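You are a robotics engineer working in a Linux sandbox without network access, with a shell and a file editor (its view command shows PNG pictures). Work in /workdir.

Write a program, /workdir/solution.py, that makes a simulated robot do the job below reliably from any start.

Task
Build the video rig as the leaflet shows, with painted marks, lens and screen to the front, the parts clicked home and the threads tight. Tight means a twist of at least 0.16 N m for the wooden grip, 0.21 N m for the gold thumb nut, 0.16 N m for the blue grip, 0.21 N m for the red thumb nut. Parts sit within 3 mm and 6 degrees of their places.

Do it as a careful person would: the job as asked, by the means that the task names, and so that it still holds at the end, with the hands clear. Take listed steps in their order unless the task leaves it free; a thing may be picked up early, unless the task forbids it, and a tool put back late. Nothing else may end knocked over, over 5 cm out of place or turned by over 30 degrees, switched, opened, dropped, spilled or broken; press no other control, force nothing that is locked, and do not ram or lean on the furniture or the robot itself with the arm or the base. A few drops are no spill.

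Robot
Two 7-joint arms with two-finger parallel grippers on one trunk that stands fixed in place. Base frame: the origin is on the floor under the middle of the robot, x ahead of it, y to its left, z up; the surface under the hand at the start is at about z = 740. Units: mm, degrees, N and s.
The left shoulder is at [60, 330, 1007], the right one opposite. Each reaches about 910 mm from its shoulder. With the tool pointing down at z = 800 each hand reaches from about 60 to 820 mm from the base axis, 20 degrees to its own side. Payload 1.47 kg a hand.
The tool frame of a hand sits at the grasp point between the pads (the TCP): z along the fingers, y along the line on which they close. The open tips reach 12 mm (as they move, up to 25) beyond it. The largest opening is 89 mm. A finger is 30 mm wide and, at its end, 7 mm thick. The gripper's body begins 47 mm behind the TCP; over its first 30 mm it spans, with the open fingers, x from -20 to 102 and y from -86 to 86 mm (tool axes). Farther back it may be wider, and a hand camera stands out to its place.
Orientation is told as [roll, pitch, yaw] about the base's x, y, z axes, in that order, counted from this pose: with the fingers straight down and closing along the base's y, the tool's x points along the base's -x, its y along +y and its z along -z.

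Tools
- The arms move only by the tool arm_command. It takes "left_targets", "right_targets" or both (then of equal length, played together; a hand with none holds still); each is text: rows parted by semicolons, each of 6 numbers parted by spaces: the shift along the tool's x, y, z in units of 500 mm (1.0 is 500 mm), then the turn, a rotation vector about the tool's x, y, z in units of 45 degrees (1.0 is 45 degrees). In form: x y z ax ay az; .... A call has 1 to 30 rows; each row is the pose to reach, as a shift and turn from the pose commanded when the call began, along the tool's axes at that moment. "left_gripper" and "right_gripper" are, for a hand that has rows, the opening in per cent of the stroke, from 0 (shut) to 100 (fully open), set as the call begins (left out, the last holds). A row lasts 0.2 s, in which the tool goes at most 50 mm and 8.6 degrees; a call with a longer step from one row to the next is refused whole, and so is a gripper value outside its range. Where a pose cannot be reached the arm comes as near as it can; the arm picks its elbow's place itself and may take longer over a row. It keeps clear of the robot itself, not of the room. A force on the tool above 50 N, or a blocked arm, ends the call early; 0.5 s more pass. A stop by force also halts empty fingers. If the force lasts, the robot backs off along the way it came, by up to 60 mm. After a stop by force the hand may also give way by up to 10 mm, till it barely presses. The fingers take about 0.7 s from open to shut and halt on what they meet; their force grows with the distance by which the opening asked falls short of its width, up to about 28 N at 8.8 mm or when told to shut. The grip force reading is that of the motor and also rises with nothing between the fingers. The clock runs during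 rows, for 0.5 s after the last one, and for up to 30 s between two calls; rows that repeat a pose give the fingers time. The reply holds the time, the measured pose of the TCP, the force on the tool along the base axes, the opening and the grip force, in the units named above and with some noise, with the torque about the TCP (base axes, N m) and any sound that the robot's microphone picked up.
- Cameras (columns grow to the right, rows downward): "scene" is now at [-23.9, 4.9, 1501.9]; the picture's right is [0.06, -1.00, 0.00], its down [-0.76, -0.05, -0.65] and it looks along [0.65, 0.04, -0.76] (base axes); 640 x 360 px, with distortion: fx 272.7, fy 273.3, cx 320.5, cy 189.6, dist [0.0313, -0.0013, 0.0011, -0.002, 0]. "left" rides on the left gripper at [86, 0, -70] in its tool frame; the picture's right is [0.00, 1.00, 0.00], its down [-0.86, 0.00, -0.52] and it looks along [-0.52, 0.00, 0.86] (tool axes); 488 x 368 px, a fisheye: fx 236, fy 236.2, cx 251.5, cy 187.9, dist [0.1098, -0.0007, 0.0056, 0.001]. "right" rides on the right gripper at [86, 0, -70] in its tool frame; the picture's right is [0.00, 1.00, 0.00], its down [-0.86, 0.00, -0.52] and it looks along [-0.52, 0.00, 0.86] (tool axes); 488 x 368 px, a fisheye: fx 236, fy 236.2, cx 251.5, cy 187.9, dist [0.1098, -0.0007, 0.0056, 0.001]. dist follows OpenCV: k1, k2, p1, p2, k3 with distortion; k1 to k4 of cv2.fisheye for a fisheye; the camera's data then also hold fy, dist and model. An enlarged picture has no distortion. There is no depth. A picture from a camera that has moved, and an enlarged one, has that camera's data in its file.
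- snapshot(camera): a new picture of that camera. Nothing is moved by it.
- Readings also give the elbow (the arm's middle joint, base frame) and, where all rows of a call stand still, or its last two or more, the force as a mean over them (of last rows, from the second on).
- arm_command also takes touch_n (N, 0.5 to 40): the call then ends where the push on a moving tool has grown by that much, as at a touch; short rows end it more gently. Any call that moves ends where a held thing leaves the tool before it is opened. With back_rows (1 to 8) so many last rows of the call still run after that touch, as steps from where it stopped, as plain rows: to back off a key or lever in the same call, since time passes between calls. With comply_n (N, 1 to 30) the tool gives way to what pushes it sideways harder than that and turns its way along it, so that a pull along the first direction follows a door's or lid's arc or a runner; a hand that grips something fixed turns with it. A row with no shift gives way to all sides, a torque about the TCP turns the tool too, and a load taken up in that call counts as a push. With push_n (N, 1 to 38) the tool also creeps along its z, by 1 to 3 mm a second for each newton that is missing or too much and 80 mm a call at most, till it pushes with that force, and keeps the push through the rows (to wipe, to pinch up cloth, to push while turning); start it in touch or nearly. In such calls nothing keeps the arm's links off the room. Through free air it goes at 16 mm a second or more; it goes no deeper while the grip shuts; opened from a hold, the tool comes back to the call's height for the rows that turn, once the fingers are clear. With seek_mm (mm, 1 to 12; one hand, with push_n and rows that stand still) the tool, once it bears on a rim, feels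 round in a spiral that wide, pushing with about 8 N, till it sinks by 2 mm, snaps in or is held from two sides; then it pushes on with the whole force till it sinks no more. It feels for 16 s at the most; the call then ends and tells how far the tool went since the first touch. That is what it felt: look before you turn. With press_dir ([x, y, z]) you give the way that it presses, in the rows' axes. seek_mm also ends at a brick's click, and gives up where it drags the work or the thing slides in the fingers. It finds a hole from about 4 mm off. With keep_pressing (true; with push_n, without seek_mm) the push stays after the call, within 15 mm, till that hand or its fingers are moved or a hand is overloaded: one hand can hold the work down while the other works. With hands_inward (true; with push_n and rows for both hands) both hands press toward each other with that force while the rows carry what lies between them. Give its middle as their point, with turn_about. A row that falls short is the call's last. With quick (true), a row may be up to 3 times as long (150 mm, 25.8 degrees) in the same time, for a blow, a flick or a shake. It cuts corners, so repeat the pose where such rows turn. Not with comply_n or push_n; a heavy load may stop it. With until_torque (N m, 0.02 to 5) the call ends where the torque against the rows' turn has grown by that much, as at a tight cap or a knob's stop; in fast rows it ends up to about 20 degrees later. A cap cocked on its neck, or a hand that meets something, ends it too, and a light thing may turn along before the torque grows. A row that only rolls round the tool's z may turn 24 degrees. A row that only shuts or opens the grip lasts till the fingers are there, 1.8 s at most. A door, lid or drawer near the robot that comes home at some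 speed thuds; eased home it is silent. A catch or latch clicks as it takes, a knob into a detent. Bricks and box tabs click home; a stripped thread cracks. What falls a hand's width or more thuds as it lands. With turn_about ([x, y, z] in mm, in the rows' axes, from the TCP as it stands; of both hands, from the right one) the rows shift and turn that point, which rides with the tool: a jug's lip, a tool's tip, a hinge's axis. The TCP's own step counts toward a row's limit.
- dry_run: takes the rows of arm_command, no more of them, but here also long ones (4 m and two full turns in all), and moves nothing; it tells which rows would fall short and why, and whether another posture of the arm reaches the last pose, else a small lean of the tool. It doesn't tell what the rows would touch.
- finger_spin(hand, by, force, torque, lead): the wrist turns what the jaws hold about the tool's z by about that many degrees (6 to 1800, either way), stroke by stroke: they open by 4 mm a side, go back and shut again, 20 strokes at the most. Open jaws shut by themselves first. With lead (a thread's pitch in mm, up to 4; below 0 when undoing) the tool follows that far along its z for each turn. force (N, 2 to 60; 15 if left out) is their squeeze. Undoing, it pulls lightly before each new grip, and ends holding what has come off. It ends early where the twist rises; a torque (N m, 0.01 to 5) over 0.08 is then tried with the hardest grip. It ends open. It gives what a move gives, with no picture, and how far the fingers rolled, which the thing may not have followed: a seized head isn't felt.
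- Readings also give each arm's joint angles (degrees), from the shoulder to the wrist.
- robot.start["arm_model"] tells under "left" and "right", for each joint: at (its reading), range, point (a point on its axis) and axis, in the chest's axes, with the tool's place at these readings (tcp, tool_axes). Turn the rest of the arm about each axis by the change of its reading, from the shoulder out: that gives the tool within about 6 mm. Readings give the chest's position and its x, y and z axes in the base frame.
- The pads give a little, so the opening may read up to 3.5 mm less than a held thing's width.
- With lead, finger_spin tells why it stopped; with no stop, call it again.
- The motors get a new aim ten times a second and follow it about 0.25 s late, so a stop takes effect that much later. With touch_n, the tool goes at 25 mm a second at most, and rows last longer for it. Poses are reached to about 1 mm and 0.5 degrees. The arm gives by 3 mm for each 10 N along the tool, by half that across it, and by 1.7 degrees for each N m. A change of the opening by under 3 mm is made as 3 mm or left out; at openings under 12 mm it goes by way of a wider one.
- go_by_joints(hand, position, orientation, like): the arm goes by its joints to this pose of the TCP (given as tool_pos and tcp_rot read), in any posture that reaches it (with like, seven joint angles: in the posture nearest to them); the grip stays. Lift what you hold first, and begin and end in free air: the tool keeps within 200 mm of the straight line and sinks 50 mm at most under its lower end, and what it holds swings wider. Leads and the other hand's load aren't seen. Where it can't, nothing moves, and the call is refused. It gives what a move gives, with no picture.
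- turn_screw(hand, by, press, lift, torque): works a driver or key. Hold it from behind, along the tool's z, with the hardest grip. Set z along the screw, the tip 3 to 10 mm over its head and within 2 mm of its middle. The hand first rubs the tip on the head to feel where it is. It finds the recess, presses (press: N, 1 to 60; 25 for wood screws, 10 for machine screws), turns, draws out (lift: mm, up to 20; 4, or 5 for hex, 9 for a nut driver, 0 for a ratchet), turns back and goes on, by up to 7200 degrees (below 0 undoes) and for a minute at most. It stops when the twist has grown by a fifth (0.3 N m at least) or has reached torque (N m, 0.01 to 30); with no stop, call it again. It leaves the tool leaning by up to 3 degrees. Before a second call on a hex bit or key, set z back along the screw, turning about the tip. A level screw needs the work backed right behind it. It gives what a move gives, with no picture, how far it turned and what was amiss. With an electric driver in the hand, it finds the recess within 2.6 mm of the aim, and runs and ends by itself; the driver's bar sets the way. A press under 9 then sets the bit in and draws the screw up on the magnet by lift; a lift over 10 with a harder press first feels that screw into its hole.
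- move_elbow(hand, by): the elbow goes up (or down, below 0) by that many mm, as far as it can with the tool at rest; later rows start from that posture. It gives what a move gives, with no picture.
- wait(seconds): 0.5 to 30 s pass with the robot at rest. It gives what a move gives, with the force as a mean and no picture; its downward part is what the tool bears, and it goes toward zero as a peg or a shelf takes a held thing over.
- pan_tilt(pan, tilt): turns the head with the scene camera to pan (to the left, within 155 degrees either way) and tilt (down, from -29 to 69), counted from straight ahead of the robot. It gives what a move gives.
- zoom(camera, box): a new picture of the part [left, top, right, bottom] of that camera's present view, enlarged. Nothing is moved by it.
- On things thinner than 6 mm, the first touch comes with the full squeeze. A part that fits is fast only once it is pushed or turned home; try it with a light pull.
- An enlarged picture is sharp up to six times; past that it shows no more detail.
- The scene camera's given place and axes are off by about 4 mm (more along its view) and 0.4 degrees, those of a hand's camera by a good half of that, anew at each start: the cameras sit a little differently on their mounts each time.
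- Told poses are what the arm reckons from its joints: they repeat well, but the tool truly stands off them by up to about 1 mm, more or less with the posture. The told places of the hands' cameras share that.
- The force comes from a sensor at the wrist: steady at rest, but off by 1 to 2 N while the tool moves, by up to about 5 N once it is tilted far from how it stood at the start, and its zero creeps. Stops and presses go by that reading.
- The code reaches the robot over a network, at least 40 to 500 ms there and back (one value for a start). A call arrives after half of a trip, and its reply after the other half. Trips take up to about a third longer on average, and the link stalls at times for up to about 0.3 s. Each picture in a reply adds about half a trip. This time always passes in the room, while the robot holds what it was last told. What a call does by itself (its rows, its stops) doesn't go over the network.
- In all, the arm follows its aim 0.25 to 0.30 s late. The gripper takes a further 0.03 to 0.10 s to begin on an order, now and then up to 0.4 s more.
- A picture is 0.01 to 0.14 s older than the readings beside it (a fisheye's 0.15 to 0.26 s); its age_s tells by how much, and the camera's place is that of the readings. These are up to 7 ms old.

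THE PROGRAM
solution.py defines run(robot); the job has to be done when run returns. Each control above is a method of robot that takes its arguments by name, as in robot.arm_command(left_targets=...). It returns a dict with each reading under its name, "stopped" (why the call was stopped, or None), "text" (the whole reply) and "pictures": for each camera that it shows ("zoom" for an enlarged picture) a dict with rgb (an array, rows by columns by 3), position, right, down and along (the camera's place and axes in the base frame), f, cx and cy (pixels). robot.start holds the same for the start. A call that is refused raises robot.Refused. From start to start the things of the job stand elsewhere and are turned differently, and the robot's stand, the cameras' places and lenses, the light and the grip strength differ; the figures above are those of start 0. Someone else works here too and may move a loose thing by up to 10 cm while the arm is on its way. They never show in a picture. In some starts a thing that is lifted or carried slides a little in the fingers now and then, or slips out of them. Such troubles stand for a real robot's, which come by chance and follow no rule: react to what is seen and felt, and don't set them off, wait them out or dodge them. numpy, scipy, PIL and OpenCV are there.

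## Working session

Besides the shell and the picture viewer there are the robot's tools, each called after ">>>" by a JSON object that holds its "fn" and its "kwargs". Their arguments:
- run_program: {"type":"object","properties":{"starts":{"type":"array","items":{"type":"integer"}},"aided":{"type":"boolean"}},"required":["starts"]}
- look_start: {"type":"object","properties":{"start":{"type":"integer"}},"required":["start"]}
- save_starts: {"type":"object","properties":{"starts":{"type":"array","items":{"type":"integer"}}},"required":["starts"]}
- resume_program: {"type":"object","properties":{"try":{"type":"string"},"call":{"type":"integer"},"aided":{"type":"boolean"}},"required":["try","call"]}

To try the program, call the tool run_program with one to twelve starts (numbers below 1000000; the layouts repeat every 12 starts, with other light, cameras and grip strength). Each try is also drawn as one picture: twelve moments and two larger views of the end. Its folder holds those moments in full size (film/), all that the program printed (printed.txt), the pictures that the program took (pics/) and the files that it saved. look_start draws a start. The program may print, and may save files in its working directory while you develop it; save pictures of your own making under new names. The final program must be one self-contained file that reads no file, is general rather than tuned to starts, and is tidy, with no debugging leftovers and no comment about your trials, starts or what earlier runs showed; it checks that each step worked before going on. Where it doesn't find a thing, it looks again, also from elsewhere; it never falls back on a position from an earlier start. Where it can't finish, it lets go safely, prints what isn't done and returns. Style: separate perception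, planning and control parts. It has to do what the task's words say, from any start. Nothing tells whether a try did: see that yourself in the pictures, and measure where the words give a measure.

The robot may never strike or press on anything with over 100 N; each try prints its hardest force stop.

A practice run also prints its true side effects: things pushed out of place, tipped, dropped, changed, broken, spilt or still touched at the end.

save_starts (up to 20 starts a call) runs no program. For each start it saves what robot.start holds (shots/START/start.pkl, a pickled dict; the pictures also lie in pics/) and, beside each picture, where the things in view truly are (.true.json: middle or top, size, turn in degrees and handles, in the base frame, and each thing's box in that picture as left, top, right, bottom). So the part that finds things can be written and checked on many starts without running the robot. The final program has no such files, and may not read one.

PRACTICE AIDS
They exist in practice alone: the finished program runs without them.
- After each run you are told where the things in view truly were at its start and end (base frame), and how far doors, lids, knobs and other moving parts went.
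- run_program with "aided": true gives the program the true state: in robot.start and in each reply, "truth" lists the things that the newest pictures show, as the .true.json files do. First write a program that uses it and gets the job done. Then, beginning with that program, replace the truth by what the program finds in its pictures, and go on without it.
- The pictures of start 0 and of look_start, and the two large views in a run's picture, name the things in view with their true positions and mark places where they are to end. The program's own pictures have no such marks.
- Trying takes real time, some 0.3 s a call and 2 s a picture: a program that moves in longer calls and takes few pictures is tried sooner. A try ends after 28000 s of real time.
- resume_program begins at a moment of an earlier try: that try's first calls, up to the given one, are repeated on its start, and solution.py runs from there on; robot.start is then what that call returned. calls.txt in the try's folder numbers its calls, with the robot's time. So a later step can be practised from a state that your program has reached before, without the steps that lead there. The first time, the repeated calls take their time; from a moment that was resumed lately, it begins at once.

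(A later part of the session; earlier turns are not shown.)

```bash
cd /workdir; cat src/h_job.py
```

```text
# ======================================================================================================
# The job
# ======================================================================================================

TABLE_LEVEL = 740.0
BUILD_X = 592.0             # the base plate is drawn this near, so that both arms reach the top of the rig
LENIENCE = 0.33             # for a second try, when a part's colours have not been recognised
TORQUE_MARGIN = 1.5         # threads are tightened this much beyond what they need


class RigMoved(Trouble):
    """The pictures do not show the rig where it was."""


class Survey:
    """Looks the table over with all three cameras."""

    def __init__(self, arms, eyes):
        self.arms, self.eyes = arms, eyes

    def overview(self, region):
        """Views of a region from the head and from above; the hands begin and end parked."""
        pictures = self.eyes.tiles("scene", region, (TABLE_LEVEL, TABLE_LEVEL + 110), 3, 2)
        for hand in HANDS:
            middle = np.mean(region[1]) + SIDE[hand] * np.ptp(region[1]) / 4
            for x, tilt in ((520, 10), (640, 30)):
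                R = rot(-tilt * Y) @ rot(180 * Z) @ DOWN
                self.arms.go_by_joints(hand, pose((x, middle, 1180) - R @ HAND_CAMERA[:3, 3], R))
                pictures += [self.eyes.picture(hand, np.array([left, 30]), np.array([left + 186, 216])) for left in (70, 247)]
            self.arms.go_by_joints(hand, parked(hand))
        return pictures

    def plate_views(self, plate, ground):
        """Close pictures of the base plate from many sides, by both hands."""
        target, pictures = apply(plate.pose, 12 * Z), []
        for hand in HANDS:
            tools = viewpoints(hand, target, 300, Obstacles(ground, [plate.skin]))
            for tool in sorted(varied(tools[(tools[:, 2, 3] > 935) & (tools[:, 0, 3] < 700)], 4), key=lambda T: posture(hand, T)[1]):
                above = shifted(tool, (-30, 0, 70))
                self.arms.go_by_joints(hand, above)
                self.arms.follow(hand, np.array([*line(above, tool), tool]))
                pictures.append(self.eyes.close_up(hand, target, 135))
                self.arms.move(hand, above)
            self.arms.go_by_joints(hand, parked(hand))
        return pictures

    def first_look(self):
        """Finds the ground, the base plate and the parts, and on the way how the cameras sit."""
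        for hand in HANDS:
            self.arms.go_by_joints(hand, parked(hand))
        self.eyes.face_table()
        pictures = self.overview(((330, 900), (-560, 600)))
        self.eyes.learn_casts(pictures)
        ground = find_ground([Evidence(picture) for picture in pictures], TABLE_LEVEL)
        views = [Evidence(picture, ground) for picture in pictures]
        sighting = find_upright(PLATE, views, ground, [], ((450, 800), (-300, 300)))
        if sighting is None:
            raise Trouble("the base plate is not in view")
        close = [self.eyes.close_up("scene", sighting.thing.middle, 110)] + self.plate_views(sighting.thing, ground)
        pairs = [(picture, plate_in(picture, ground, sighting.thing)) for picture in close]
        pairs = [pair for pair in pairs if pair[1] is not None]
        if len(pairs) < 5:
            raise Trouble("the base plate is not seen well enough")
        where, self.eyes.mounts = calibrate(pairs, TABLE_LEVEL)
        for picture in pictures:
            picture.pose = picture.told @ self.eyes.mounts[picture.camera]
        plate = Thing(PLATE, where)
        ground = find_ground([Evidence(picture) for picture in pictures], where[2, 3] - MAT_THICKNESS)
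        scene = Scene(ground, {PLATE: plate}, {}, [], np.zeros((0, 3)), pose((min(BUILD_X, where[0, 3]), *where[1:3, 3])))
        views = [Evidence(picture, ground, [plate]) for picture in pictures]
        leaflet = find_upright(LEAFLET, views, ground, [plate], ((700, 1000), (-300, 300)))
        if leaflet:
            scene.fixtures.append(leaflet.thing)
            for view in views:
                view.claim(leaflet.thing)
        sides = ground.mat(110)[:, 1]
        found = find_all(KIT, views, ground, scene.things(), ((320, 920), (sides.min(), sides.max())))
        scene.loose = {thing.part: thing for thing in found}
        scene.clutter = find_clutter(views, ground, scene.things(), ((260, 1000), (-800, 800)))
        return scene


class Builder:
    """Puts the parts in, one after the other, checking each step."""

    def __init__(self, arms, eyes, scene):
        self.arms, self.eyes, self.scene = arms, eyes, scene
        self.hands = Hands(arms, scene)
        self.home = scene.rig[PLATE].pose
        self.marks = {}             # how sure it is, for each part, which way its mark faces
        self.fast = set()           # the parts that have clicked home or been screwed tight
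        self.pull_out = set()       # the parts that sit badly and have to be put in anew
        self.not_at_seat = set()    # the lost parts that have been looked for at their seats
        self.shunned = []           # grasps that failed, as hand and tool pose
        self.random = np.random.default_rng(0)

    # ---- Looking

    def pictures(self, hand, place, radius):
        return [self.eyes.close_up(camera, place, radius) for camera in (hand, "scene")]

    def views(self, pictures, part, lenience=0.0):
        """The evidence of these pictures about a part."""
        views = [Evidence(picture, self.scene.ground, self.scene.things(part, PLATE), lenience) for picture in pictures]
        for view in views:
            view.count_as_ground(self.scene.rig[PLATE])
        return views

    def note(self, thing, views):
        """Takes down where a loose part lies and which way it faces."""
        scene, part = self.scene, thing.part
        if part in scene.loose:
            poses = thing.pose @ part.twins
            turns = gap(poses[:, None] @ part.spins, scene.loose[part].pose)[1].min(1)
            thing.pose = poses[turns.argmin()]
            if turns.min() > 40:
                self.marks.pop(part, None)
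        T, certainty = facing(thing, views, scene.things(part))
        if certainty >= self.marks.get(part, MARK_UNKNOWN):
            thing.pose, self.marks[part] = T, certainty
        scene.loose[part] = thing
        scene.lost.pop(part, None)
        return thing

    def make_sure(self, thing, pictures):
        """Checks a loose part's pose with fresh pictures and takes it down; None if it is not there."""
        scene, part = self.scene, thing.part
        for lenience in (0.0, LENIENCE):
            fresh, earlier = self.views(pictures, part, lenience), self.views(thing.pictures, part, lenience)
            seen = recheck(thing, fresh, earlier, scene.floor(thing.skin[:, 2].min() + 6), scene.things(part))
            if seen:
                return self.note(seen, [view for view in fresh + earlier if view.picture in seen.pictures])
        return None

    def look_again(self, hand, part):
        """Looks at a loose part from where the hand is; it may have been moved."""
        thing = self.scene.loose[part]
        return self.make_sure(thing, self.pictures(hand, thing.middle, part.shape.radius + 28)) or self.search(part)

    def look_round(self, place, radius, count):
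        """Pictures of a place from the head and from several sides."""
        hand = min(HANDS, key=lambda h: np.linalg.norm(place - shoulder(h)) - 60 * (not self.hands.is_parked(h)))
        pictures, tools = [], viewpoints(hand, place, 130 + 1.3 * radius, self.scene.obstacles())
        for tool in varied(tools, count, self.random.uniform(0, 20, len(tools))):
            with suppress(Trouble):
                self.hands.travel(hand, tool, STROKE)
                pictures.append(self.eyes.close_up(hand, place, radius))
        self.hands.park(hand)
        return pictures + [self.eyes.close_up("scene", place, radius)]

    def search(self, part):
        """Finds a part that is not where it was: first at its seat, then round its last place, then on the whole table."""
        scene = self.scene
        if part in scene.loose:
            scene.lost[part] = scene.loose.pop(part)
        lost, found = scene.lost.get(part), None
        if lost and part not in self.not_at_seat and PARTS[part.parent] in scene.rig and misfit(lost, scene.seat(part))[0] < 12:
            self.not_at_seat.add(part)
            views = self.views(self.look_round(lost.middle, part.shape.radius + 40, 2), part)
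            guess = fit_at_seat(lost, scene.seat(part), views, scene.things(), 1.4)
            if guess:
                return self.note(guess.things[0], views)
        self.marks.pop(part, None)
        if lost:
            place = np.r_[lost.middle[:2], scene.ground.level + 20]
            found = self.find_among(self.look_round(place, 130 + part.shape.radius / 2, 3), part, around(place, 150))
        if not found:
            region = (240, 1020), (-780, 780)
            for hand in HANDS:
                self.hands.park(hand)
            found = self.find_among(Survey(self.arms, self.eyes).overview(region), part, region)
        if not found:
            self.not_at_seat.discard(part)
            raise Trouble("it is nowhere to be seen")
        return found

    def find_among(self, pictures, part, region):
        """Looks for a part in these pictures, on the ground and on the rig, and makes sure of it from nearby."""
        scene, refuted = self.scene, []
        for lenience in (0.0, LENIENCE, LENIENCE):
            views = self.views(pictures, part, lenience)
            for view in views:
                view.keep_to_table(scene.ground)
                for thing in refuted:
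                    view.claim(thing)
            sightings = [find(part, views, scene.floor(level), scene.things(), region) for level in (0, np.inf)]
            for sighting in sorted(filter(None, sightings), key=lambda s: -s.merit):
                thing = sighting.thing
                if all(np.linalg.norm(thing.middle - other.middle) > 10 for other in refuted):
                    thing.pictures = tuple(view.picture for view in showing(thing, views))
                    seen = self.make_sure(thing, self.look_round(thing.middle, part.shape.radius + 28, 2))
                    if seen:
                        return seen
                    refuted.append(thing)
        return None

    def make_out_mark(self, part):
        """Looks at a part from the sides where its mark may be; tells whether it is then known which way it faces."""
        scene, thing = self.scene, self.scene.loose[part]
        if len(part.twins) == 1:
            return True
        for T in (thing.pose @ np.array(part.twins)[:, None] @ part.spins).reshape(-1, 4, 4):
            if self.marks.get(part) != MARK_SEEN and gap(pose(thing.middle), pose(scene.loose[part].middle))[0] < 10:
                view = plan_view(apply(T, part.mark_place), T[:3, :3] @ part.mark_normal, scene, part)
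                if view:
                    self.hands.travel(*view, STROKE)
                    self.look_again(view[0], part)
        return self.marks.get(part, MARK_UNKNOWN) > MARK_UNKNOWN

    def look_in_hand(self, place, radius, *cameras):
        """Sees how the held part lies in the hand; returns the guess of it and the views."""
        grip, scene = self.hands.grip, self.scene
        tool = self.arms.tool(grip.hand)
        views = [Evidence(self.eyes.close_up(camera, place, radius)) for camera in (grip.hand, "scene", *cameras)]
        guess = fit_in_hand(self.hands.held(), tool, views, scene.things())
        if guess.support > 0.4:
            grip.load.pose = inv(tool) @ guess.pose
        return guess, views

    def find_rig(self, pictures, others=()):
        """Brings the rig's place up to date."""
        scene = self.scene
        if not fit_rig(scene, pictures, [*scene.loose.values(), *others]):
            raise RigMoved("the rig is not where it was")

    def search_rig(self):
        """Looks for the rig with the head and from several sides."""
        scene, plate = self.scene, self.scene.rig[PLATE]
        for hand in HANDS:
            self.hands.park(hand)
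        pictures = self.eyes.tiles("scene", around(plate.middle, 260), (plate.middle[2], plate.middle[2] + 200), 2, 1)
        views = [Evidence(picture, scene.ground, scene.fixtures) for picture in pictures]
        sighting = find_upright(whole_rig(scene), views, scene.ground, [], around(plate.middle, 120))
        if sighting and sighting.quality > 0.5:
            scene.move_rig(sighting.thing.pose)
        fit_rig(scene, self.look_round(plate.middle + 40 * Z, 170, 2), scene.loose.values())

    # ---- Moving loose parts

    def pick_up(self, part, aside=False):
        """Takes a part as its next transfer demands, after a fresh look; returns that transfer."""
        scene, hands = self.scene, self.hands
        if part not in scene.loose:
            self.search(part)
        for _ in range(5):
            transfer = plan_transfer(scene.loose[part], scene, self.shunned, aside)
            hand, grasp = transfer.hand, transfer.grasp
            try:
                hands.travel(hand, backed(transfer.source @ grasp.pose, STANDOFF), grasp.width + transfer.spread)
                stand = self.arms.tool(hand)
                sources = self.look_again(hand, part).pose @ part.spins
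                source = sources[gap(sources, transfer.source)[1].argmin()]
                tool = source @ grasp.pose
                if (np.less(gap(tool, transfer.source @ grasp.pose), (9, 10)).all() and gap(stand, self.arms.tool(hand))[0] < 1
                        and np.isfinite(table_cost(scene.obstacles(part), hand, tool, grasp, transfer.spread - 2))):
                    self.not_at_seat.discard(part)
                    hands.take(hand, Thing(part, source), grasp)
                    return transfer
            except Slipped:
                raise
            except Trouble:
                self.shunned.append((hand, transfer.source @ grasp.pose))
                raise
        raise Trouble("it does not lie as it seemed to")

    def put_down(self, target=None):
        """Puts the held part down in this pose, or else wherever that is easiest."""
        hands, scene, grip = self.hands, self.scene, self.hands.grip
        for _ in range(3):
            if target is None or not fits_there(grip, target, scene):
                target = easiest_rest(grip, hands.held(), scene)
            above = shifted(target, LIFT * Z)
            hands.travel(grip.hand, above @ inv(grip.load.pose))
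            self.look_in_hand(hands.held().middle, grip.load.part.shape.radius + 15)
            if np.less(gap(hands.held().pose, above), (9, 8)).all() and fits_there(grip, target, scene):
                break
        hands.set_down(target)

    def hand_over(self, transfer):
        """Passes the held part to the other hand, which is to make this transfer."""
        hands, giver, grasp = self.hands, self.hands.grip, transfer.grasp
< truncated lines 284-334 >
...ne.rig.get(PARTS[part.parent])
        beside, height, _ = misfit(hands.held(), self.scene.seat(part)) if parent else (np.inf, 0, 0)
        if hands.lift(max(part.entry + 20 - height, 10) if beside < 15 else 15):
            self.put_down()
        else:
            hands.let_go()

    def move_aside(self, part, depth=0):
        """Puts a part down somewhere free; tells whether that is done, or only room was made for it."""
        try:
            transfer = self.pick_up(part, aside=True)
        except Blocked:
            return self.make_room(part, depth)
        self.put_down(transfer.target)
        return True

    def make_room(self, part, depth=0):
        """Moves away a neighbour that keeps the fingers from a part, or else draws the part into the open."""
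        scene = self.scene
        for other in neighbours(scene.loose[part], scene) if depth < 2 else ():
            with suppress(Blocked):
                self.move_aside(other.part, depth + 1)
                return False
        if depth > 0:
            raise Blocked("no grasp is free")
        try:
            hand, tool, shift = plan_drag(scene.loose[part], scene)
        except Blocked:
            scene.pare_clutter(scene.loose[part])
            self.search(part)
            raise
        self.hands.travel(hand, backed(tool, 40), 0)
        self.hands.drag(hand, tool, shift)
        scene.loose[part] = Thing(part, shifted(scene.loose[part].pose, shift))
        self.look_again(hand, part)
        return False

    def clear_away(self, bar_too, *but):
        """Moves the parts that lie where the rig will need the room."""
        def cleared(part):
            thing = self.scene.loose.get(part) or self.search(part)
            return not in_the_way(thing.skin, self.scene, bar_too).any() or self.move_aside(part)

        for part in list(self.scene.loose):
            if part not in {*but, *self.fast}:
                self.persist(part, partial(cleared, part), 8)

    # ---- Moving the base plate

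    def draw_plate_near(self):
        """Takes the base plate by its front frame and slides it to the site."""
        arms, hands, scene = self.arms, self.hands, self.scene
        plate, width = scene.rig[PLATE], 60.4
        if np.less(gap(plate.pose, scene.site), (10, 3)).all():
            return True
        hand = "left" if plate.pose[1, 3] > 0 else "right"
        grasp = upright_tool((FRONT_X, 0, 12 + fingertip(width + 10)), 90 * SIDE[hand])
        hands.travel(hand, backed(plate.pose @ grasp, STANDOFF), width + 10)
        self.find_rig(self.pictures(hand, plate.middle, 130))
        arms.move(hand, backed(plate.pose @ grasp, 7), 20)
        arms.move(hand, backed(plate.pose @ grasp, -4), 1.2, touch_n=3)
        arms.move(hand, backed(arms.tool(hand), fingertip(width) - fingertip(width + 10) + 1.6))
        arms.stay(hand, 1, width - 10)
        if abs(arms.opening(hand) - width) < 4:
            held = inv(arms.tool(hand)) @ plate.pose
            arms.move(hand, scene.site @ inv(held), 6, touch_n=25)
            scene.move_rig(arms.tool(hand) @ held)
        arms.stay(hand, 1, width + 10)
        hands.withdraw(hand, STANDOFF)
        self.find_rig(self.pictures(hand, plate.middle, 130))
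        return np.less(gap(plate.pose, scene.site), (10, 3)).all()

    def push_plate_back(self):
        """Slides the rig back to where the base plate lay; tells whether it is there."""
        hands, plate = self.hands, self.scene.rig[PLATE]
        if np.less(gap(plate.pose, self.home), (2.5, 1.2)).all():
            return True
        for hand in HANDS:
            hands.park(hand)
        for hand in HANDS:
            hands.go(hand, shifted(plate.pose @ pushing_pose(hand), -16 * plate.pose[:3, 0]), 0)
        for goal in (self.home @ pose(-6 * X), self.home):
            self.find_rig([self.eyes.close_up(camera, plate.middle, 150) for camera in ("scene",) + HANDS])
            hands.push_plate(goal)
        for hand in HANDS:
            hands.withdraw(hand, STANDOFF)
        self.find_rig([self.eyes.close_up(camera, plate.middle, 150) for camera in ("scene",) + HANDS])
        return np.less(gap(plate.pose, self.home), (25, 10)).all()

    # ---- Building

    def aim(self):
        """From above its seat: lines the held part up by eye; returns the seat."""
        hands, scene, grip = self.hands, self.scene, self.hands.grip
        part = grip.load.part
        parent, hover = PARTS[part.parent], pose((part.entry + HOVER) * Z)
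        for attempt in range(4):
            mouth = apply(scene.seat(part), (part.entry + 0.35 * part.shape.high[2]) * Z)
            guess, views = self.look_in_hand(mouth, part.shape.radius + 32)
            pictures = [view.picture for view in views]
            T, certainty = facing(guess.things[0], views, scene.things())
            if part.turns == 1 and certainty >= self.marks.get(part, MARK_UNKNOWN) - 1 and certainty and gap(T, guess.pose)[1] > 90:
                self.marks.pop(part, None)
                raise Trouble("its mark does not face the front")
            other = better_lookalike(guess.things[0], self.arms.tool(grip.hand), views, scene.things()) if attempt == 0 else None
            if other:
                grip.load.pose = inv(self.arms.tool(grip.hand)) @ other.pose
                raise Trouble("it is the wrong way round in the hand")
            if guess.support < 0.4 or part.joint == "thread" and not on_tool_axis(grip):
                raise Trouble("it is not in the hand as it should be")
            self.find_rig(pictures, guess.things)
            seats = fit_pair(guess, scene.rig[parent], pictures, scene.things(parent)) @ part.spins
            seat = seats[gap(seats, guess.pose)[1].argmin()]
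            grip.load.pose = inv(self.arms.tool(grip.hand)) @ guess.pose
            off, turn = gap(guess.pose, seat @ hover)
            if off < 2.5 and turn < 2:
                return seat
            tool = seat @ hover @ inv(grip.load.pose)
            if turn > 25 or not reaches(grip.hand, tool, 2, 160) or scene.obstacles().room(grip.hand, tool, grip.grasp.width) < 1:
                break
            self.arms.follow(grip.hand, np.array([*line(self.arms.tool(grip.hand), tool, 10), tool]))
            hands.check_grip()
        raise Trouble("it cannot be lined up in this grasp")

    def put_in(self, target):
        """Puts the held part into its seat and lets go; tells whether it is built in."""
        hands, scene, grip = self.hands, self.scene, self.hands.grip
        part, hand, clicks = grip.load.part, grip.hand, self.arms.clicks
        above = shifted(target, np.outer(part.entry + HOVER + np.array([10, 17, 24]), Z)) @ inv(grip.load.pose)
        hands.travel(hand, above[np.sum(reaches(hand, above[1:], 4))])
        for offsets in SEARCHES:
            seat = self.aim()
            rise = letting_go(scene.obstacles(), hand, seat @ inv(grip.load.pose), grip.grasp.width, part, -0.3)[1]
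            if rise is None:
                raise Trouble("the fingers have no room at the seat")
            if hands.insert(seat, rise, offsets):
                break
        else:
            raise Trouble("it does not go in")
        if part.joint == "thread":
            fast = hands.screw_on(TORQUE_MARGIN * part.tight)
        else:
            fast = self.arms.clicks > clicks
            hands.let_go()
        if fast:
            self.fast.add(part)
        hands.withdraw(hand)
        return self.secure(part, hand)

    def look_at_seat(self, hand, part):
        """Sees how a part sits that was left at its seat; returns that seat."""
        scene, thing = self.scene, self.scene.loose[part]
        place, radius = apply(scene.seat(part), (part.entry + part.shape.high[2]) / 2 * Z), part.shape.radius + 30
        pictures = self.pictures(hand, place, radius) if hand else self.look_round(place, radius, 2)
        self.find_rig(pictures)
        guess = fit_at_seat(thing, scene.seat(part), self.views(pictures, part), scene.things(part))
        if guess is None and hand:
            return self.look_at_seat(None, part)
        if guess is None:
            self.fast.discard(part)
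            scene.lost[part] = scene.loose.pop(part)
            raise Trouble("it is not in its seat")
        parent = PARTS[part.parent]
        seat = fit_pair(guess, scene.rig[parent], pictures, scene.things(part, parent))
        scene.loose[part] = guess.things[0]
        return seat

    def sits_well(self, part, seat):
        return np.less(misfit(self.scene.loose[part], seat), (4.5, 3, 5.5) if part in self.fast else (2.5, 2.2, 4.5)).all()

    def secure(self, part, hand=None):
        """Checks a part that is in its seat, and drives it home if need be; tells whether it is built in."""
        scene, felt_home, put_there = self.scene, False, hand is not None
        for attempt in range(3):
            seat = self.look_at_seat(hand, part)
            if hand and not self.sits_well(part, seat) and (part in self.fast or not in_mouth(scene.loose[part], seat)):
                seat = self.look_at_seat(None, part)
            well, inside = self.sits_well(part, seat), in_mouth(scene.loose[part], seat)
            if (well or inside and felt_home) and (part in self.fast or part.joint == "slide" and (put_there or felt_home)):
                scene.rig[part] = Thing(part, scene.seat(part))
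                del scene.loose[part]
                return True
            if attempt == 2 or not inside:
                break
            if part.joint == "thread":
                hand = self.tighten(part)
            else:
                hand, height = self.press(part, seat, hand)
                felt_home = abs(height) < 2
                if height < -4.5:
                    scene.lost[part] = scene.loose.pop(part)
                    raise Trouble("it is not in its seat")
        self.fast.discard(part)
        self.pull_out.add(part)
        return False

    def press(self, part, seat, hand):
        """Presses a part home with shut fingertips; returns the hand that did it, and how far above its seat it felt the part."""
        scene, thing, clicks = self.scene, self.scene.loose[part], self.arms.clicks
        hand, tool = plan_press(Thing(part, seat), scene.obstacles(part), [hand, OTHER[hand]] if hand else list(HANDS))
        self.hands.travel(hand, shifted(tool, (max(misfit(thing, seat)[1], 0) + 9) * Z), 0)
        height = self.hands.press_home(hand, tool, (7, 15, 23, 30, 36) if part.joint == "click" else (7,))
        if self.arms.clicks > clicks:
            self.fast.add(part)
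        return hand, height

    def tighten(self, part):
        """Takes a part that stands on its thread and screws it tight; returns the hand that did it."""
        transfer = Regrasps(self.scene.loose[part], self.scene).search(0)
        if transfer is None:
            raise Trouble("no grasp is free")
        hand, grasp = transfer.hand, transfer.grasp
        self.hands.travel(hand, backed(transfer.source @ grasp.pose, STANDOFF), grasp.width + transfer.spread)
        self.hands.grasp(hand, Thing(part, transfer.source), grasp)
        if self.hands.screw_on(TORQUE_MARGIN * part.tight):
            self.fast.add(part)
        self.hands.withdraw(hand)
        return hand

    def advance(self, part):
        """Takes a part one transfer further; tells whether it is built in."""
        scene = self.scene
        if part not in scene.loose:
            self.search(part)
        seated = in_mouth(scene.loose[part], scene.seat(part))
        if seated and part not in self.pull_out:
            return self.secure(part)
        self.pull_out.discard(part)
        try:
            transfer = self.pick_up(part, aside=not self.make_out_mark(part))
        except Blocked:
            return self.make_room(part)
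        except Caught:
            if seated and part.joint == "click":
                self.fast.add(part)
            raise
        try:
            if transfer.onward:
                self.hand_over(transfer.onward)
                transfer = transfer.onward
            return self.put_in(transfer.target) if transfer.final else self.put_down(transfer.target)
        except Trouble as trouble:
            if not isinstance(trouble, Slipped):
                self.shunned.append((transfer.hand, transfer.target @ transfer.grasp.pose))
            raise

    def build_in(self, part):
        if part is BAR:
            self.clear_away(True, part)
        self.shunned.clear()
        self.persist(part, partial(self.advance, part), 40)

    def audit(self):
        """Looks the rig over from three sides; parts that are no longer in it are taken for lost."""
        scene = self.scene
        pictures = self.look_round(apply(scene.rig[PLATE].pose, (20, 0, 110)), 210, 2)
        self.find_rig(pictures)
        views = [Evidence(picture) for picture in pictures]
        for part in KIT[::-1]:
            alike, area = colour_areas(scene.rig[part], views, scene.things(part))
            if alike < 0.25 * area - 20 and all(PARTS[other.parent] is not part for other in KIT if other in scene.rig):
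                scene.lost[part] = scene.rig.pop(part)
                self.fast.discard(part)

    def build(self):
        """Builds in, in the leaflet's order, whatever is not in the rig."""
        self.clear_away(False)
        self.persist(PLATE, self.draw_plate_near, 4)
        for _ in range(2):
            for part in KIT:
                if part not in self.scene.rig:
                    self.build_in(part)
            with suppress(*SETBACKS):
                self.audit()
            if len(self.scene.rig) > len(KIT):
                break

    def finish(self):
        """Empties the hands, slides the rig back and takes the hands away; tells whether the rig is back."""
        with suppress(Trouble):
            self.recover(None)
            if self.hands.grip:
                self.hands.let_go()
        try:
            self.persist(PLATE, self.push_plate_back, 3)
            return True
        except Trouble:
            return False
        finally:
            for hand in HANDS:
                with suppress(Trouble):
                    self.hands.park(hand)


def survey(arms, eyes):
    for _ in range(2):
        with suppress(*SETBACKS):
            return Survey(arms, eyes).first_look()
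    return None


def run(robot):
    arms = Arms(robot)
    eyes = Eyes(arms)
    scene = survey(arms, eyes)
    if scene is None:
        print("Nothing is built: the base plate was not found.")
        return
    builder = Builder(arms, eyes, scene)
    try:
        builder.build()
    except Trouble as trouble:
        print(f"Gave up: {trouble}.")
    if not builder.finish():
        print("Not done: the base plate is not back in its place.")
    missing = [part.name for part in KIT if part not in scene.rig]
    print(f"Not done: {', '.join(missing)}." if missing else "The rig is built.")
```

```bash
cd /workdir; sed -n 280,337p src/h_job.py
```

```text
    def hand_over(self, transfer):
        """Passes the held part to the other hand, which is to make this transfer."""
        hands, giver, grasp = self.hands, self.hands.grip, transfer.grasp
        radius = giver.load.part.shape.radius + 25
        hands.travel(giver.hand, transfer.source @ inv(giver.load.pose))
        self.look_in_hand(hands.held().middle, radius)
        hands.reach(transfer.hand, backed(hands.held().pose @ grasp.pose, STANDOFF), grasp.width + transfer.spread)
        guess, _ = self.look_in_hand(hands.held().middle, radius, transfer.hand)
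        if guess.support < 0.4 or hands_apart(np.eye(4), giver.grasp.width, giver.load.pose @ grasp.pose, grasp.width) < 0:
            raise Trouble("the other hand cannot take it as it lies")
        hands.take_over(transfer.hand, grasp)

    def persist(self, part, step, tries):
        """Repeats a step with a part till it tells that it is done, clearing up after each setback."""
        dead_ends = 0
        for _ in range(tries):
            calls = self.arms.calls
            try:
                if self.hands.grip:
                    self.get_rid()
                if step():
                    return
            except SETBACKS as trouble:
                print(f"Setback with the {part.name}: {trouble}.")
                self.recover(trouble)
                dead_ends += 2 * isinstance(trouble, Blocked) or self.arms.calls == calls
                if dead_ends > 9:
                    break
        raise Trouble(f"no headway with the {part.name}")

    def recover(self, trouble):
        """Gets the hands free and empty, and finds what has gone astray."""
        hands, scene = self.hands, self.scene
        for _ in range(3):
            with suppress(*SETBACKS):
                if hands.grip:
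                    idle = OTHER[hands.grip.hand]
                    if not hands.is_parked(idle):
                        hands.withdraw(idle, STANDOFF)
                    self.get_rid()
                for hand in HANDS:
                    if scene.obstacles().room(hand, self.arms.tool(hand), self.arms.opening(hand)) < 12:
                        hands.withdraw(hand)
                break
        with suppress(*SETBACKS):
            if isinstance(trouble, RigMoved):
                self.search_rig()
            for part in list(scene.lost) if isinstance(trouble, Slipped) else ():
                self.search(part)

    def get_rid(self):
        """Puts down what is held; if it is caught in the rig, it is left there."""
        hands, part = self.hands, self.hands.grip.load.part
        parent = self.scene.rig.get(PARTS[part.parent])
        beside, height, _ = misfit(hands.held(), self.scene.seat(part)) if parent else (np.inf, 0, 0)
        if hands.lift(max(part.entry + 20 - height, 10) if beside < 15 else 15):
            self.put_down()
```

```bash
cd /workdir; cat src/g_control.py
```

```text
# ======================================================================================================
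# Control
# ======================================================================================================

class Slipped(Trouble):
    """The hand has lost what it held."""


class Caught(Trouble):
    """A part does not come along when it is lifted."""


class Arms:
    """The robot's readings and its moves."""

    def __init__(self, robot):
        self.robot, self.readings = robot, robot.start
        self.calls, self.clicks, self.pressing = 0, 0, 0.0

    def call(self, name, **arguments):
        """Runs a control of the robot, and returns why it stopped early, if it did."""
        try:
            reply = getattr(self.robot, name)(**arguments)
        except self.robot.Refused as refusal:
            raise Trouble(str(refusal)) from refusal
        self.readings = {**self.readings, **reply}
        self.calls += 1
        self.clicks += bool(re.search(r"heard:.*(snap|click)", reply["text"]))
        return reply["stopped"]

    def tool(self, hand):
        turn = Rotation.from_euler("xyz", self.readings[f"{hand}_tcp_rot"], degrees=True).as_matrix()
        return pose(self.readings[f"{hand}_tool_pos"], turn @ DOWN)

    def opening(self, hand):
        return float(np.clip(self.readings[f"{hand}_gripper_width"], 0, STROKE))

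    def is_twisted(self, hand):
        """Whether the arm has wandered into a posture in which it soon comes to the end of a joint."""
        joints = self.readings[f"{hand}_joint angles"]
        return abs(joints[0]) > 115 or abs(joints[2]) > 85 or joints[5] < 0

    def bodies(self, camera):
        """The convex bodies of the robot that may stand in this camera's way."""
        found, cube = [], corners(np.array([[(-55.0,) * 3, (55.0,) * 3]]))[0]
        for hand in HANDS:
            tool, boxes = self.tool(hand), hand_boxes(self.opening(hand))
            if hand == camera:
                boxes = finger_boxes(self.opening(hand))
                boxes[:, 0, 2] = np.maximum(boxes[:, 0, 2], -85)
            elif camera == "scene":
                joints = [shoulder(hand), self.readings[f"{hand}_elbow"], posture(hand, tool)[2], apply(tool, -250 * Z)]
                found += [np.vstack([a + cube, b + cube]) for a, b in zip(joints, joints[1:])]
            elif gap(tool, self.tool(camera))[0] > 250:
                continue
            found += list(apply(tool, np.vstack([corners(boxes), corners(boxes) * [1, -1, 1]])))
        return found

    @staticmethod
    def rows(steps):
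        """The text of the rows; steps holds, by hand, the poses to pass in the frame of the tool as it stands."""
        tables = {hand: np.c_[poses[:, :3, 3] / 500, rotvec(poses[:, :3, :3]) / 45] for hand, poses in steps.items()}
        return {f"{hand}_targets": ";".join(" ".join(f"{value:.6f}" for value in row) for row in table)
                for hand, table in tables.items()}

    def command(self, steps, opening=None, **options):
        if opening is not None:
            options.update({f"{hand}_gripper": float(np.clip(100 * opening / STROKE, 0, 100)) for hand in steps})
        return self.call("arm_command", **self.rows(steps), **options)

    def follow(self, hand, poses, opening=None, rehearse=False, **options):
        """Passes through the poses; returns why it stopped early, if it did."""
        start = self.tool(hand)
        while len(poses):
            steps = inv(start) @ poses[:30]
            steps = steps[np.maximum.accumulate(gap(steps, np.eye(4))[1]) < 168]
            if rehearse:
                misses = re.findall(r"short by ([\d.]+) mm and ([\d.]+)", self.robot.dry_run(**self.rows({hand: steps}))["text"])
                if np.greater(np.array(misses, float).reshape(-1, 2), (6, 2.5)).any():
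                    raise OutOfReach("the arm cannot go that way")
            stopped = self.command({hand: steps}, opening, **options)
            if stopped:
                return stopped
            start, poses, opening = poses[len(steps) - 1], poses[len(steps):], None
        return None

    def move(self, hand, T, step=30.0, **options):
        return self.follow(hand, line(self.tool(hand), T, step), **options)

    def stay(self, hand, rows=2, opening=None, **options):
        return self.command({hand: np.tile(np.eye(4), (rows, 1, 1))}, opening, **options)

    def push(self, hand, force, rows=6):
        """Presses straight down with this force, giving way to the sides."""
        self.pressing = force
        self.stay(hand, rows, push_n=force, comply_n=1, press_dir=(-self.tool(hand)[2, :3]).tolist())

    def press(self, hand, forces, floor):
        """Presses harder and harder, till there is a click or the tool has sunk to this level."""
        clicks = self.clicks
        for force in forces:
            if self.clicks == clicks and self.tool(hand)[2, 3] > floor:
                self.push(hand, force, 8)

    def ease_off(self, hand):
        """Takes the push away in steps; the bent arm would skid if it straightened at once."""
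        while self.pressing > 1:
            self.push(hand, 0.42 * self.pressing if self.pressing > 4.5 else 1)

    def go_by_joints(self, hand, T):
        """Takes up a pose in free air with the elbow up and the wrist unwound."""
        away = T[:3, 3] - shoulder(hand)
        like = [-SIDE[hand] * np.degrees(np.arctan2(away[1], away[0])), 10, 0, 100, 0, 70, SIDE[hand] * posture(hand, T)[1]]
        turn = Rotation.from_matrix(T[:3, :3] @ DOWN).as_euler("xyz", degrees=True)
        self.call("go_by_joints", hand=hand, position=T[:3, 3].tolist(), orientation=turn.tolist(), like=np.array(like).tolist())


class Eyes:
    """Takes enlarged pictures of places in the room."""

    def __init__(self, arms):
        self.arms = arms
        self.lenses = dict(arms.robot.start["pictures"])
        self.mounts = {camera: np.eye(4) for camera in ("scene",) + HANDS}
        self.casts = dict.fromkeys(self.mounts)

    def learn_casts(self, pictures):
        """Learns each camera's colour cast from pictures of the table."""
        self.casts = {camera: np.median([colour_cast(p) for p in pictures if p.camera == camera], 0) for camera in self.casts}
        for picture in pictures:
            picture.cast = self.casts[picture.camera]

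    def face_table(self):
        self.arms.call("pan_tilt", pan=0, tilt=50)
        self.lenses["scene"] = self.arms.robot.snapshot(camera="scene")["pictures"]["scene"]

    def bounds(self, camera, points):
        """The corners of the box that points take up in a camera's plain picture."""
        lens = self.lenses[camera]
        if camera == "scene":
            local = (points - lens["position"]) @ np.c_[lens["right"], lens["down"], lens["along"]]
            flat = local[:, :2] / local[:, 2:]
        else:
            local = apply(inv(self.arms.tool(camera) @ HAND_CAMERA), points)
            flat = unit(local[:, :2]) * np.radians(np.minimum(angle(local, Z), 42))[:, None]
        pixels = flat * (1 + lens["dist"][0] * np.sum(flat ** 2, 1, keepdims=True)) * lens["f"] + [lens["cx"], lens["cy"]]
        return pixels.min(0), pixels.max(0)

    def picture(self, camera, low, high):
        size = np.array(self.lenses[camera]["rgb"].shape[1::-1])
        half = np.clip((high - low) / 2, size / 12 if camera == "scene" else 50, size / 2)
        middle = np.clip((low + high) / 2, half, size - half)
        shot = self.arms.robot.zoom(camera=camera, box=np.r_[middle - half, middle + half].round().astype(int).tolist())
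        return Picture(shot["pictures"]["zoom"], camera, self.mounts[camera], self.casts[camera], self.arms.bodies(camera))

    def close_up(self, camera, place, radius):
        return self.picture(camera, *self.bounds(camera, place + radius * sphere(40)))

    def tiles(self, camera, region, levels, columns, rows):
        """Pictures that together cover a region of the table."""
        low, high = self.bounds(camera, np.array(list(itertools.product(*region, levels)), float))
        low, high = np.maximum(low, 0), np.minimum(high, self.lenses[camera]["rgb"].shape[1::-1])
        size = (high - low) / [columns, rows]
        return [self.picture(camera, low + size * cell - 2, low + size * cell + size + 2)
                for cell in itertools.product(range(columns), range(rows))]


def parked(hand):
    return upright_tool((300, 620 * SIDE[hand], 1060), 180 + 50 * SIDE[hand])


@dataclass
class Grip:
    """A part in a hand; its pose is in the tool's frame."""
    hand: str
    load: Thing
    grasp: np.record


class Hands:
    """Moves the hands about the scene, one at a time, and takes and leaves things."""

    def __init__(self, arms, scene):
        self.arms, self.scene = arms, scene
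        self.grip = None

    def held(self):
        return Thing(self.grip.load.part, self.arms.tool(self.grip.hand) @ self.grip.load.pose)

    def check_grip(self):
        """Raises Slipped if the fingers have closed on nothing; the part is then lost."""
        if self.grip and self.arms.opening(self.grip.hand) < max(self.grip.grasp.width - 6, 0.3 * self.grip.grasp.width):
            self.scene.lost[self.grip.load.part] = self.held()
            self.grip = None
            raise Slipped("it slipped out of the fingers")

    def is_parked(self, hand):
        return gap(self.arms.tool(hand), parked(hand))[0] < 20

    def park(self, hand):
        with suppress(OutOfReach):
            if not self.is_parked(hand):
                self.go(hand, parked(hand))
        if not self.is_parked(hand) or self.arms.is_twisted(hand):
            self.unwind(hand)

    def unwind(self, hand):
        """Parks the hand by way of its joints, high above everything, which gives the arm its plain posture back."""
        arms = self.arms
        if not self.is_parked(hand):
            arms.follow(hand, way_up(hand, arms.tool(hand), self.scene.obstacles(), arms.opening(hand)))
        for share in (0.0, 0.5, 1.0):
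            if share:
                arms.call("move_elbow", hand=hand, by=300)
                away = (arms.tool(hand)[:3, 3] - shoulder(hand)) * [1, 1, 0]
                arms.move(hand, shifted(arms.tool(hand), share * (380 * unit(away) - away)), 40)
            with suppress(Trouble):
                arms.go_by_joints(hand, parked(hand))
                break
        self.check_grip()

    def go(self, hand, T, opening=None):
        """Goes to a pose over the things that are in the way."""
        arms = self.arms
        load = self.grip.load if self.grip and self.grip.hand == hand else None
        other = [apply(arms.tool(OTHER[hand]), hand_points(round(arms.opening(OTHER[hand]))))]
        obstacles = self.scene.obstacles(extra=other + ([self.held().skin] if self.grip and not load else []))
        path = route(hand, arms.tool(hand), T, obstacles, max(arms.opening(hand), opening or 0), load)
        stopped = arms.follow(hand, np.array([*path, T]), opening, rehearse=True)
        self.check_grip()
        if stopped:
            raise Trouble(f"the hand was stopped: {stopped}")
        if np.greater(gap(arms.tool(hand), T), (12, 5)).any():
            raise OutOfReach("the hand did not get there")

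    def reach(self, hand, T, opening=None):
        """The same, if need be in another posture."""
        try:
            self.go(hand, T, opening)
        except OutOfReach:
            self.unwind(hand)
            self.go(hand, T, opening)

    def travel(self, hand, T, opening=None):
        """The same once the other hand is out of the way."""
        self.park(OTHER[hand])
        if self.arms.is_twisted(hand) and not self.grip:
            self.park(hand)
        self.reach(hand, T, opening)

    def withdraw(self, hand, by=45.0):
        """Draws the hand back along its fingers."""
        self.arms.move(hand, raised(hand, backed(self.arms.tool(hand), by), 0), 15)

    def reach_in(self, hand, tool, grasp):
        """From in front of a part: brings the open fingers round it; tells whether they are left pressing on the ground."""
        arms = self.arms
        advance = fingertip(grasp.width) - fingertip(arms.opening(hand))
        arms.move(hand, backed(tool, STANDOFF - 22))
        arms.move(hand, backed(tool, 6 if grasp.skim else 1), 5, touch_n=4)
        if grasp.skim and gap(arms.tool(hand), tool)[0] < 8:
            arms.move(hand, backed(tool, -advance - 4), 1, touch_n=2)
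            if advance > 1:
                arms.move(hand, backed(arms.tool(hand), advance - 0.4))
        if gap(arms.tool(hand), tool)[0] > 4.5:
            raise Trouble("the fingers met something on their way in")
        if grasp.skim and advance <= 1:
            arms.stay(hand, 4, push_n=8)
            return True
        if gap(arms.tool(hand), tool)[0] > 0.9 and not grasp.skim:
            arms.move(hand, tool)
        return False

    def pinch(self, hand, thing, grasp):
        """From in front of a thing: reaches in and shuts the fingers on it; returns the grip."""
        arms = self.arms
        pressing = self.reach_in(hand, thing.pose @ grasp.pose, grasp)
        arms.stay(hand, 1, grasp.width - 10)
        local = inv(arms.tool(hand)) @ thing.pose
        if pressing:
            arms.move(hand, backed(arms.tool(hand), 5))
        if not -4.5 < arms.opening(hand) - grasp.width < 2.5 or arms.opening(hand) < 0.3 * grasp.width:
            arms.stay(hand, 1, arms.opening(hand) + 14)
            raise Trouble("the fingers did not find it as thick as it is")
        squared = turned(local, aligning(local[:3, :3] @ grasp.pose[:3, 1], Y), apply(local, grasp.centre))
        return Grip(hand, Thing(thing.part, shifted(squared, -apply(squared, grasp.centre)[1] * Y)), grasp)

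    def grasp(self, hand, thing, grasp):
        self.grip = self.pinch(hand, thing, grasp)
        del self.scene.loose[thing.part]

    def take(self, hand, thing, grasp):
        self.grasp(hand, thing, grasp)
        if not self.lift(LIFT):
            self.arms.stay(hand, 3, comply_n=1)
            if self.lift(LIFT):
                return
            self.arms.move(hand, thing.pose @ grasp.pose, 4, touch_n=6)
            self.let_go()
            raise Caught("it is caught on something")

    def take_over(self, hand, grasp):
        """From in front of the held part: takes it from the other hand, which then leaves."""
        giver, self.grip = self.grip, self.pinch(hand, self.held(), grasp)
        self.arms.stay(giver.hand, 1, giver.grasp.width + 11)
        self.withdraw(giver.hand, STANDOFF)
        self.park(giver.hand)

    def lift(self, by):
        """Raises the held part; tells whether it came along freely."""
        arms, hand = self.arms, self.grip.hand
        arms.ease_off(hand)
        stopped = arms.move(hand, raised(hand, shifted(arms.tool(hand), by * Z), 0), 7, touch_n=5 + 2 * self.grip.load.part.bulk[1])
        self.check_grip()
        return not stopped

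    def let_go(self, spread=None):
        """Opens the fingers and takes down where the part was left."""
        thing, (hand, width) = self.held(), (self.grip.hand, self.grip.grasp.width)
        self.arms.stay(hand, 1, width + (spread or release_spread(width)))
        self.scene.loose[thing.part], self.grip = thing, None
        return thing

    def set_down(self, T):
        """From above: lowers the held part onto the ground in this pose, lets go and withdraws."""
        arms, hand = self.arms, self.grip.hand
        tool = T @ inv(self.grip.load.pose)
        arms.move(hand, shifted(tool, 4 * Z), 6, touch_n=4) or arms.move(hand, shifted(tool, -5 * Z), 1.2, touch_n=2.5)
        self.check_grip()
        thing = self.let_go(11.0)
        thing.pose = come_to_rest(thing, self.scene.ground)
        self.withdraw(hand, STANDOFF)

    def height(self, seat):
        return self.held().pose[2, 3] - seat[2, 3]

    def engage(self, seat, deepest, offsets):
        """From above its seat: lowers the held part into the mouth, trying beside it if it lands on the rim; tells if it is in."""
        arms, hand, part = self.arms, self.grip.hand, self.grip.load.part
        tool, clicks = seat @ inv(self.grip.load.pose), arms.clicks
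        inside = part.entry - (2 if part.entry - part.travel < SHALLOW else 4)
        for offset in offsets:
            aim = shifted(tool, seat[:3, :2] @ offset)
            arms.move(hand, shifted(aim, (part.entry + 4) * Z), 8)
            arms.move(hand, shifted(aim, max(part.entry - 7, deepest) * Z), 1.5, touch_n=3)
            arms.press(hand, (4, 9, 15) if part.entry < SHALLOW else (4,), tool[2, 3] + inside - 1)
            self.check_grip()
            if arms.clicks > clicks or self.height(seat) < inside or not self.lift(4):
                return True
        self.lift(HOVER - 4)
        return False

    def lower(self, seat, deepest):
        """Slides the held part down its seat to this height; where it binds, it is pushed and gives way to the sides."""
        arms, hand, part = self.arms, self.grip.hand, self.grip.load.part
        for _ in range(4):
            if self.height(seat) > deepest + 1.5:
                arms.ease_off(hand)
                if arms.move(hand, shifted(arms.tool(hand), (deepest - self.height(seat)) * Z), 3, touch_n=4):
                    arms.push(hand, 5)
                    if self.height(seat) < deepest + (CATCH if part.joint == "click" else 7):
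                        break

    def insert(self, seat, rise, offsets):
        """Puts the held part in, down to this height over its seat or till it clicks; tells whether it went in."""
        arms, hand, part = self.arms, self.grip.hand, self.grip.load.part
        deepest, clicks = max(rise, part.travel), arms.clicks
        if not self.engage(seat, deepest, offsets):
            return False
        if part.entry >= SHALLOW and arms.clicks == clicks:
            self.lower(seat, deepest)
        if rise == 0 and arms.clicks == clicks:
            centred = part.joint == "click" and np.linalg.norm(self.grip.grasp.centre[:2] - part.press[:2]) < 12
            forces = [force for force in ((5, 10, 15, 20, 25) if centred else (4,)) if force > arms.pressing]
            arms.press(hand, forces, arms.tool(hand)[2, 3] - self.height(seat) - 2.5)
        arms.ease_off(hand)
        self.check_grip()
        if part.joint == "slide" and self.height(seat) > rise + 0.4 * part.entry:
            raise Trouble("it jams on its way in")
        return True

    def press_home(self, hand, tool, forces):
        """From above: presses with shut fingertips, harder and harder; returns how far above this pose they stopped."""
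        arms = self.arms
        arms.move(hand, shifted(tool, -2 * Z), 1.5, touch_n=3)
        arms.press(hand, forces, tool[2, 3] - 5)
        arms.ease_off(hand)
        height = arms.tool(hand)[2, 3] - tool[2, 3]
        arms.move(hand, raised(hand, shifted(arms.tool(hand), 45 * Z), 0), 12)
        return height

    def drag(self, hand, tool, shift):
        """From in front of this pose: puts shut fingertips on a part and slides it along the ground."""
        arms = self.arms
        arms.move(hand, backed(tool, 8), 8, touch_n=3) or arms.move(hand, shifted(tool, -4 * Z), 1.5, touch_n=2)
        arms.push(hand, 4, 4)
        arms.move(hand, shifted(arms.tool(hand), shift), 3.5, push_n=4, press_dir=(-arms.tool(hand)[2, :3]).tolist())
        arms.ease_off(hand)
        self.withdraw(hand, STANDOFF)

    def screw_on(self, torque):
        """Starts the held part on its thread under a light push, then spins it till it is tight."""
        arms, hand = self.arms, self.grip.hand
        arms.push(hand, 6)
        arms.command({hand: pose(R=rot(np.outer(np.arange(1, 13) * 13.5, Z)))}, push_n=6, comply_n=1)
        arms.ease_off(hand)
        for _ in range(4):
            if arms.call("finger_spin", hand=hand, by=900, force=20, torque=torque, lead=THREAD_PITCH):
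                break
        tight = "torque asked for" in arms.readings["text"]
        self.let_go(8.0)
        return tight

    def push_plate(self, goal):
        """From in front of its edge: slides the base plate to this pose with both hands."""
        arms, plate = self.arms, self.scene.rig[PLATE].pose
        for hand in HANDS:
            arms.move(hand, shifted(plate @ pushing_pose(hand), 4 * plate[:3, 0]), 2, touch_n=2)
        stations = line(plate, goal, 6, 1) @ inv(plate)
        for chunk in np.array_split(stations, len(stations) // 31 + 1):
            tools = {hand: arms.tool(hand) for hand in HANDS}
            motions = chunk @ plate @ inv(self.scene.rig[PLATE].pose)
            arms.command({hand: inv(tool) @ motions @ tool for hand, tool in tools.items()}, touch_n=35)
            middle = np.mean([arms.tool(hand)[:3, 3] - tool[:3, 3] for hand, tool in tools.items()], 0)
            self.scene.move_rig(shifted(pose(self.scene.rig[PLATE].pose[:3, 3], (chunk[-1] @ plate)[:3, :3]), middle))
        arms.command({hand: inv(arms.tool(hand)) @ shifted(arms.tool(hand), -12 * goal[:3, 0])[None] for hand in HANDS})


def ring(radius, count):
    turns = np.arange(count) * 2 * np.pi / count
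    return list(radius * np.c_[np.cos(turns), np.sin(turns)])


SHALLOW = 9.0               # in joints less deep than this, the catch begins right at the mouth
CATCH = 22.0                # in deeper ones it may begin this far above the seat
THREAD_PITCH = 1.27
SEARCHES = [np.zeros(2)] + ring(1.0, 4), [np.zeros(2)] + ring(1.9, 6)
```

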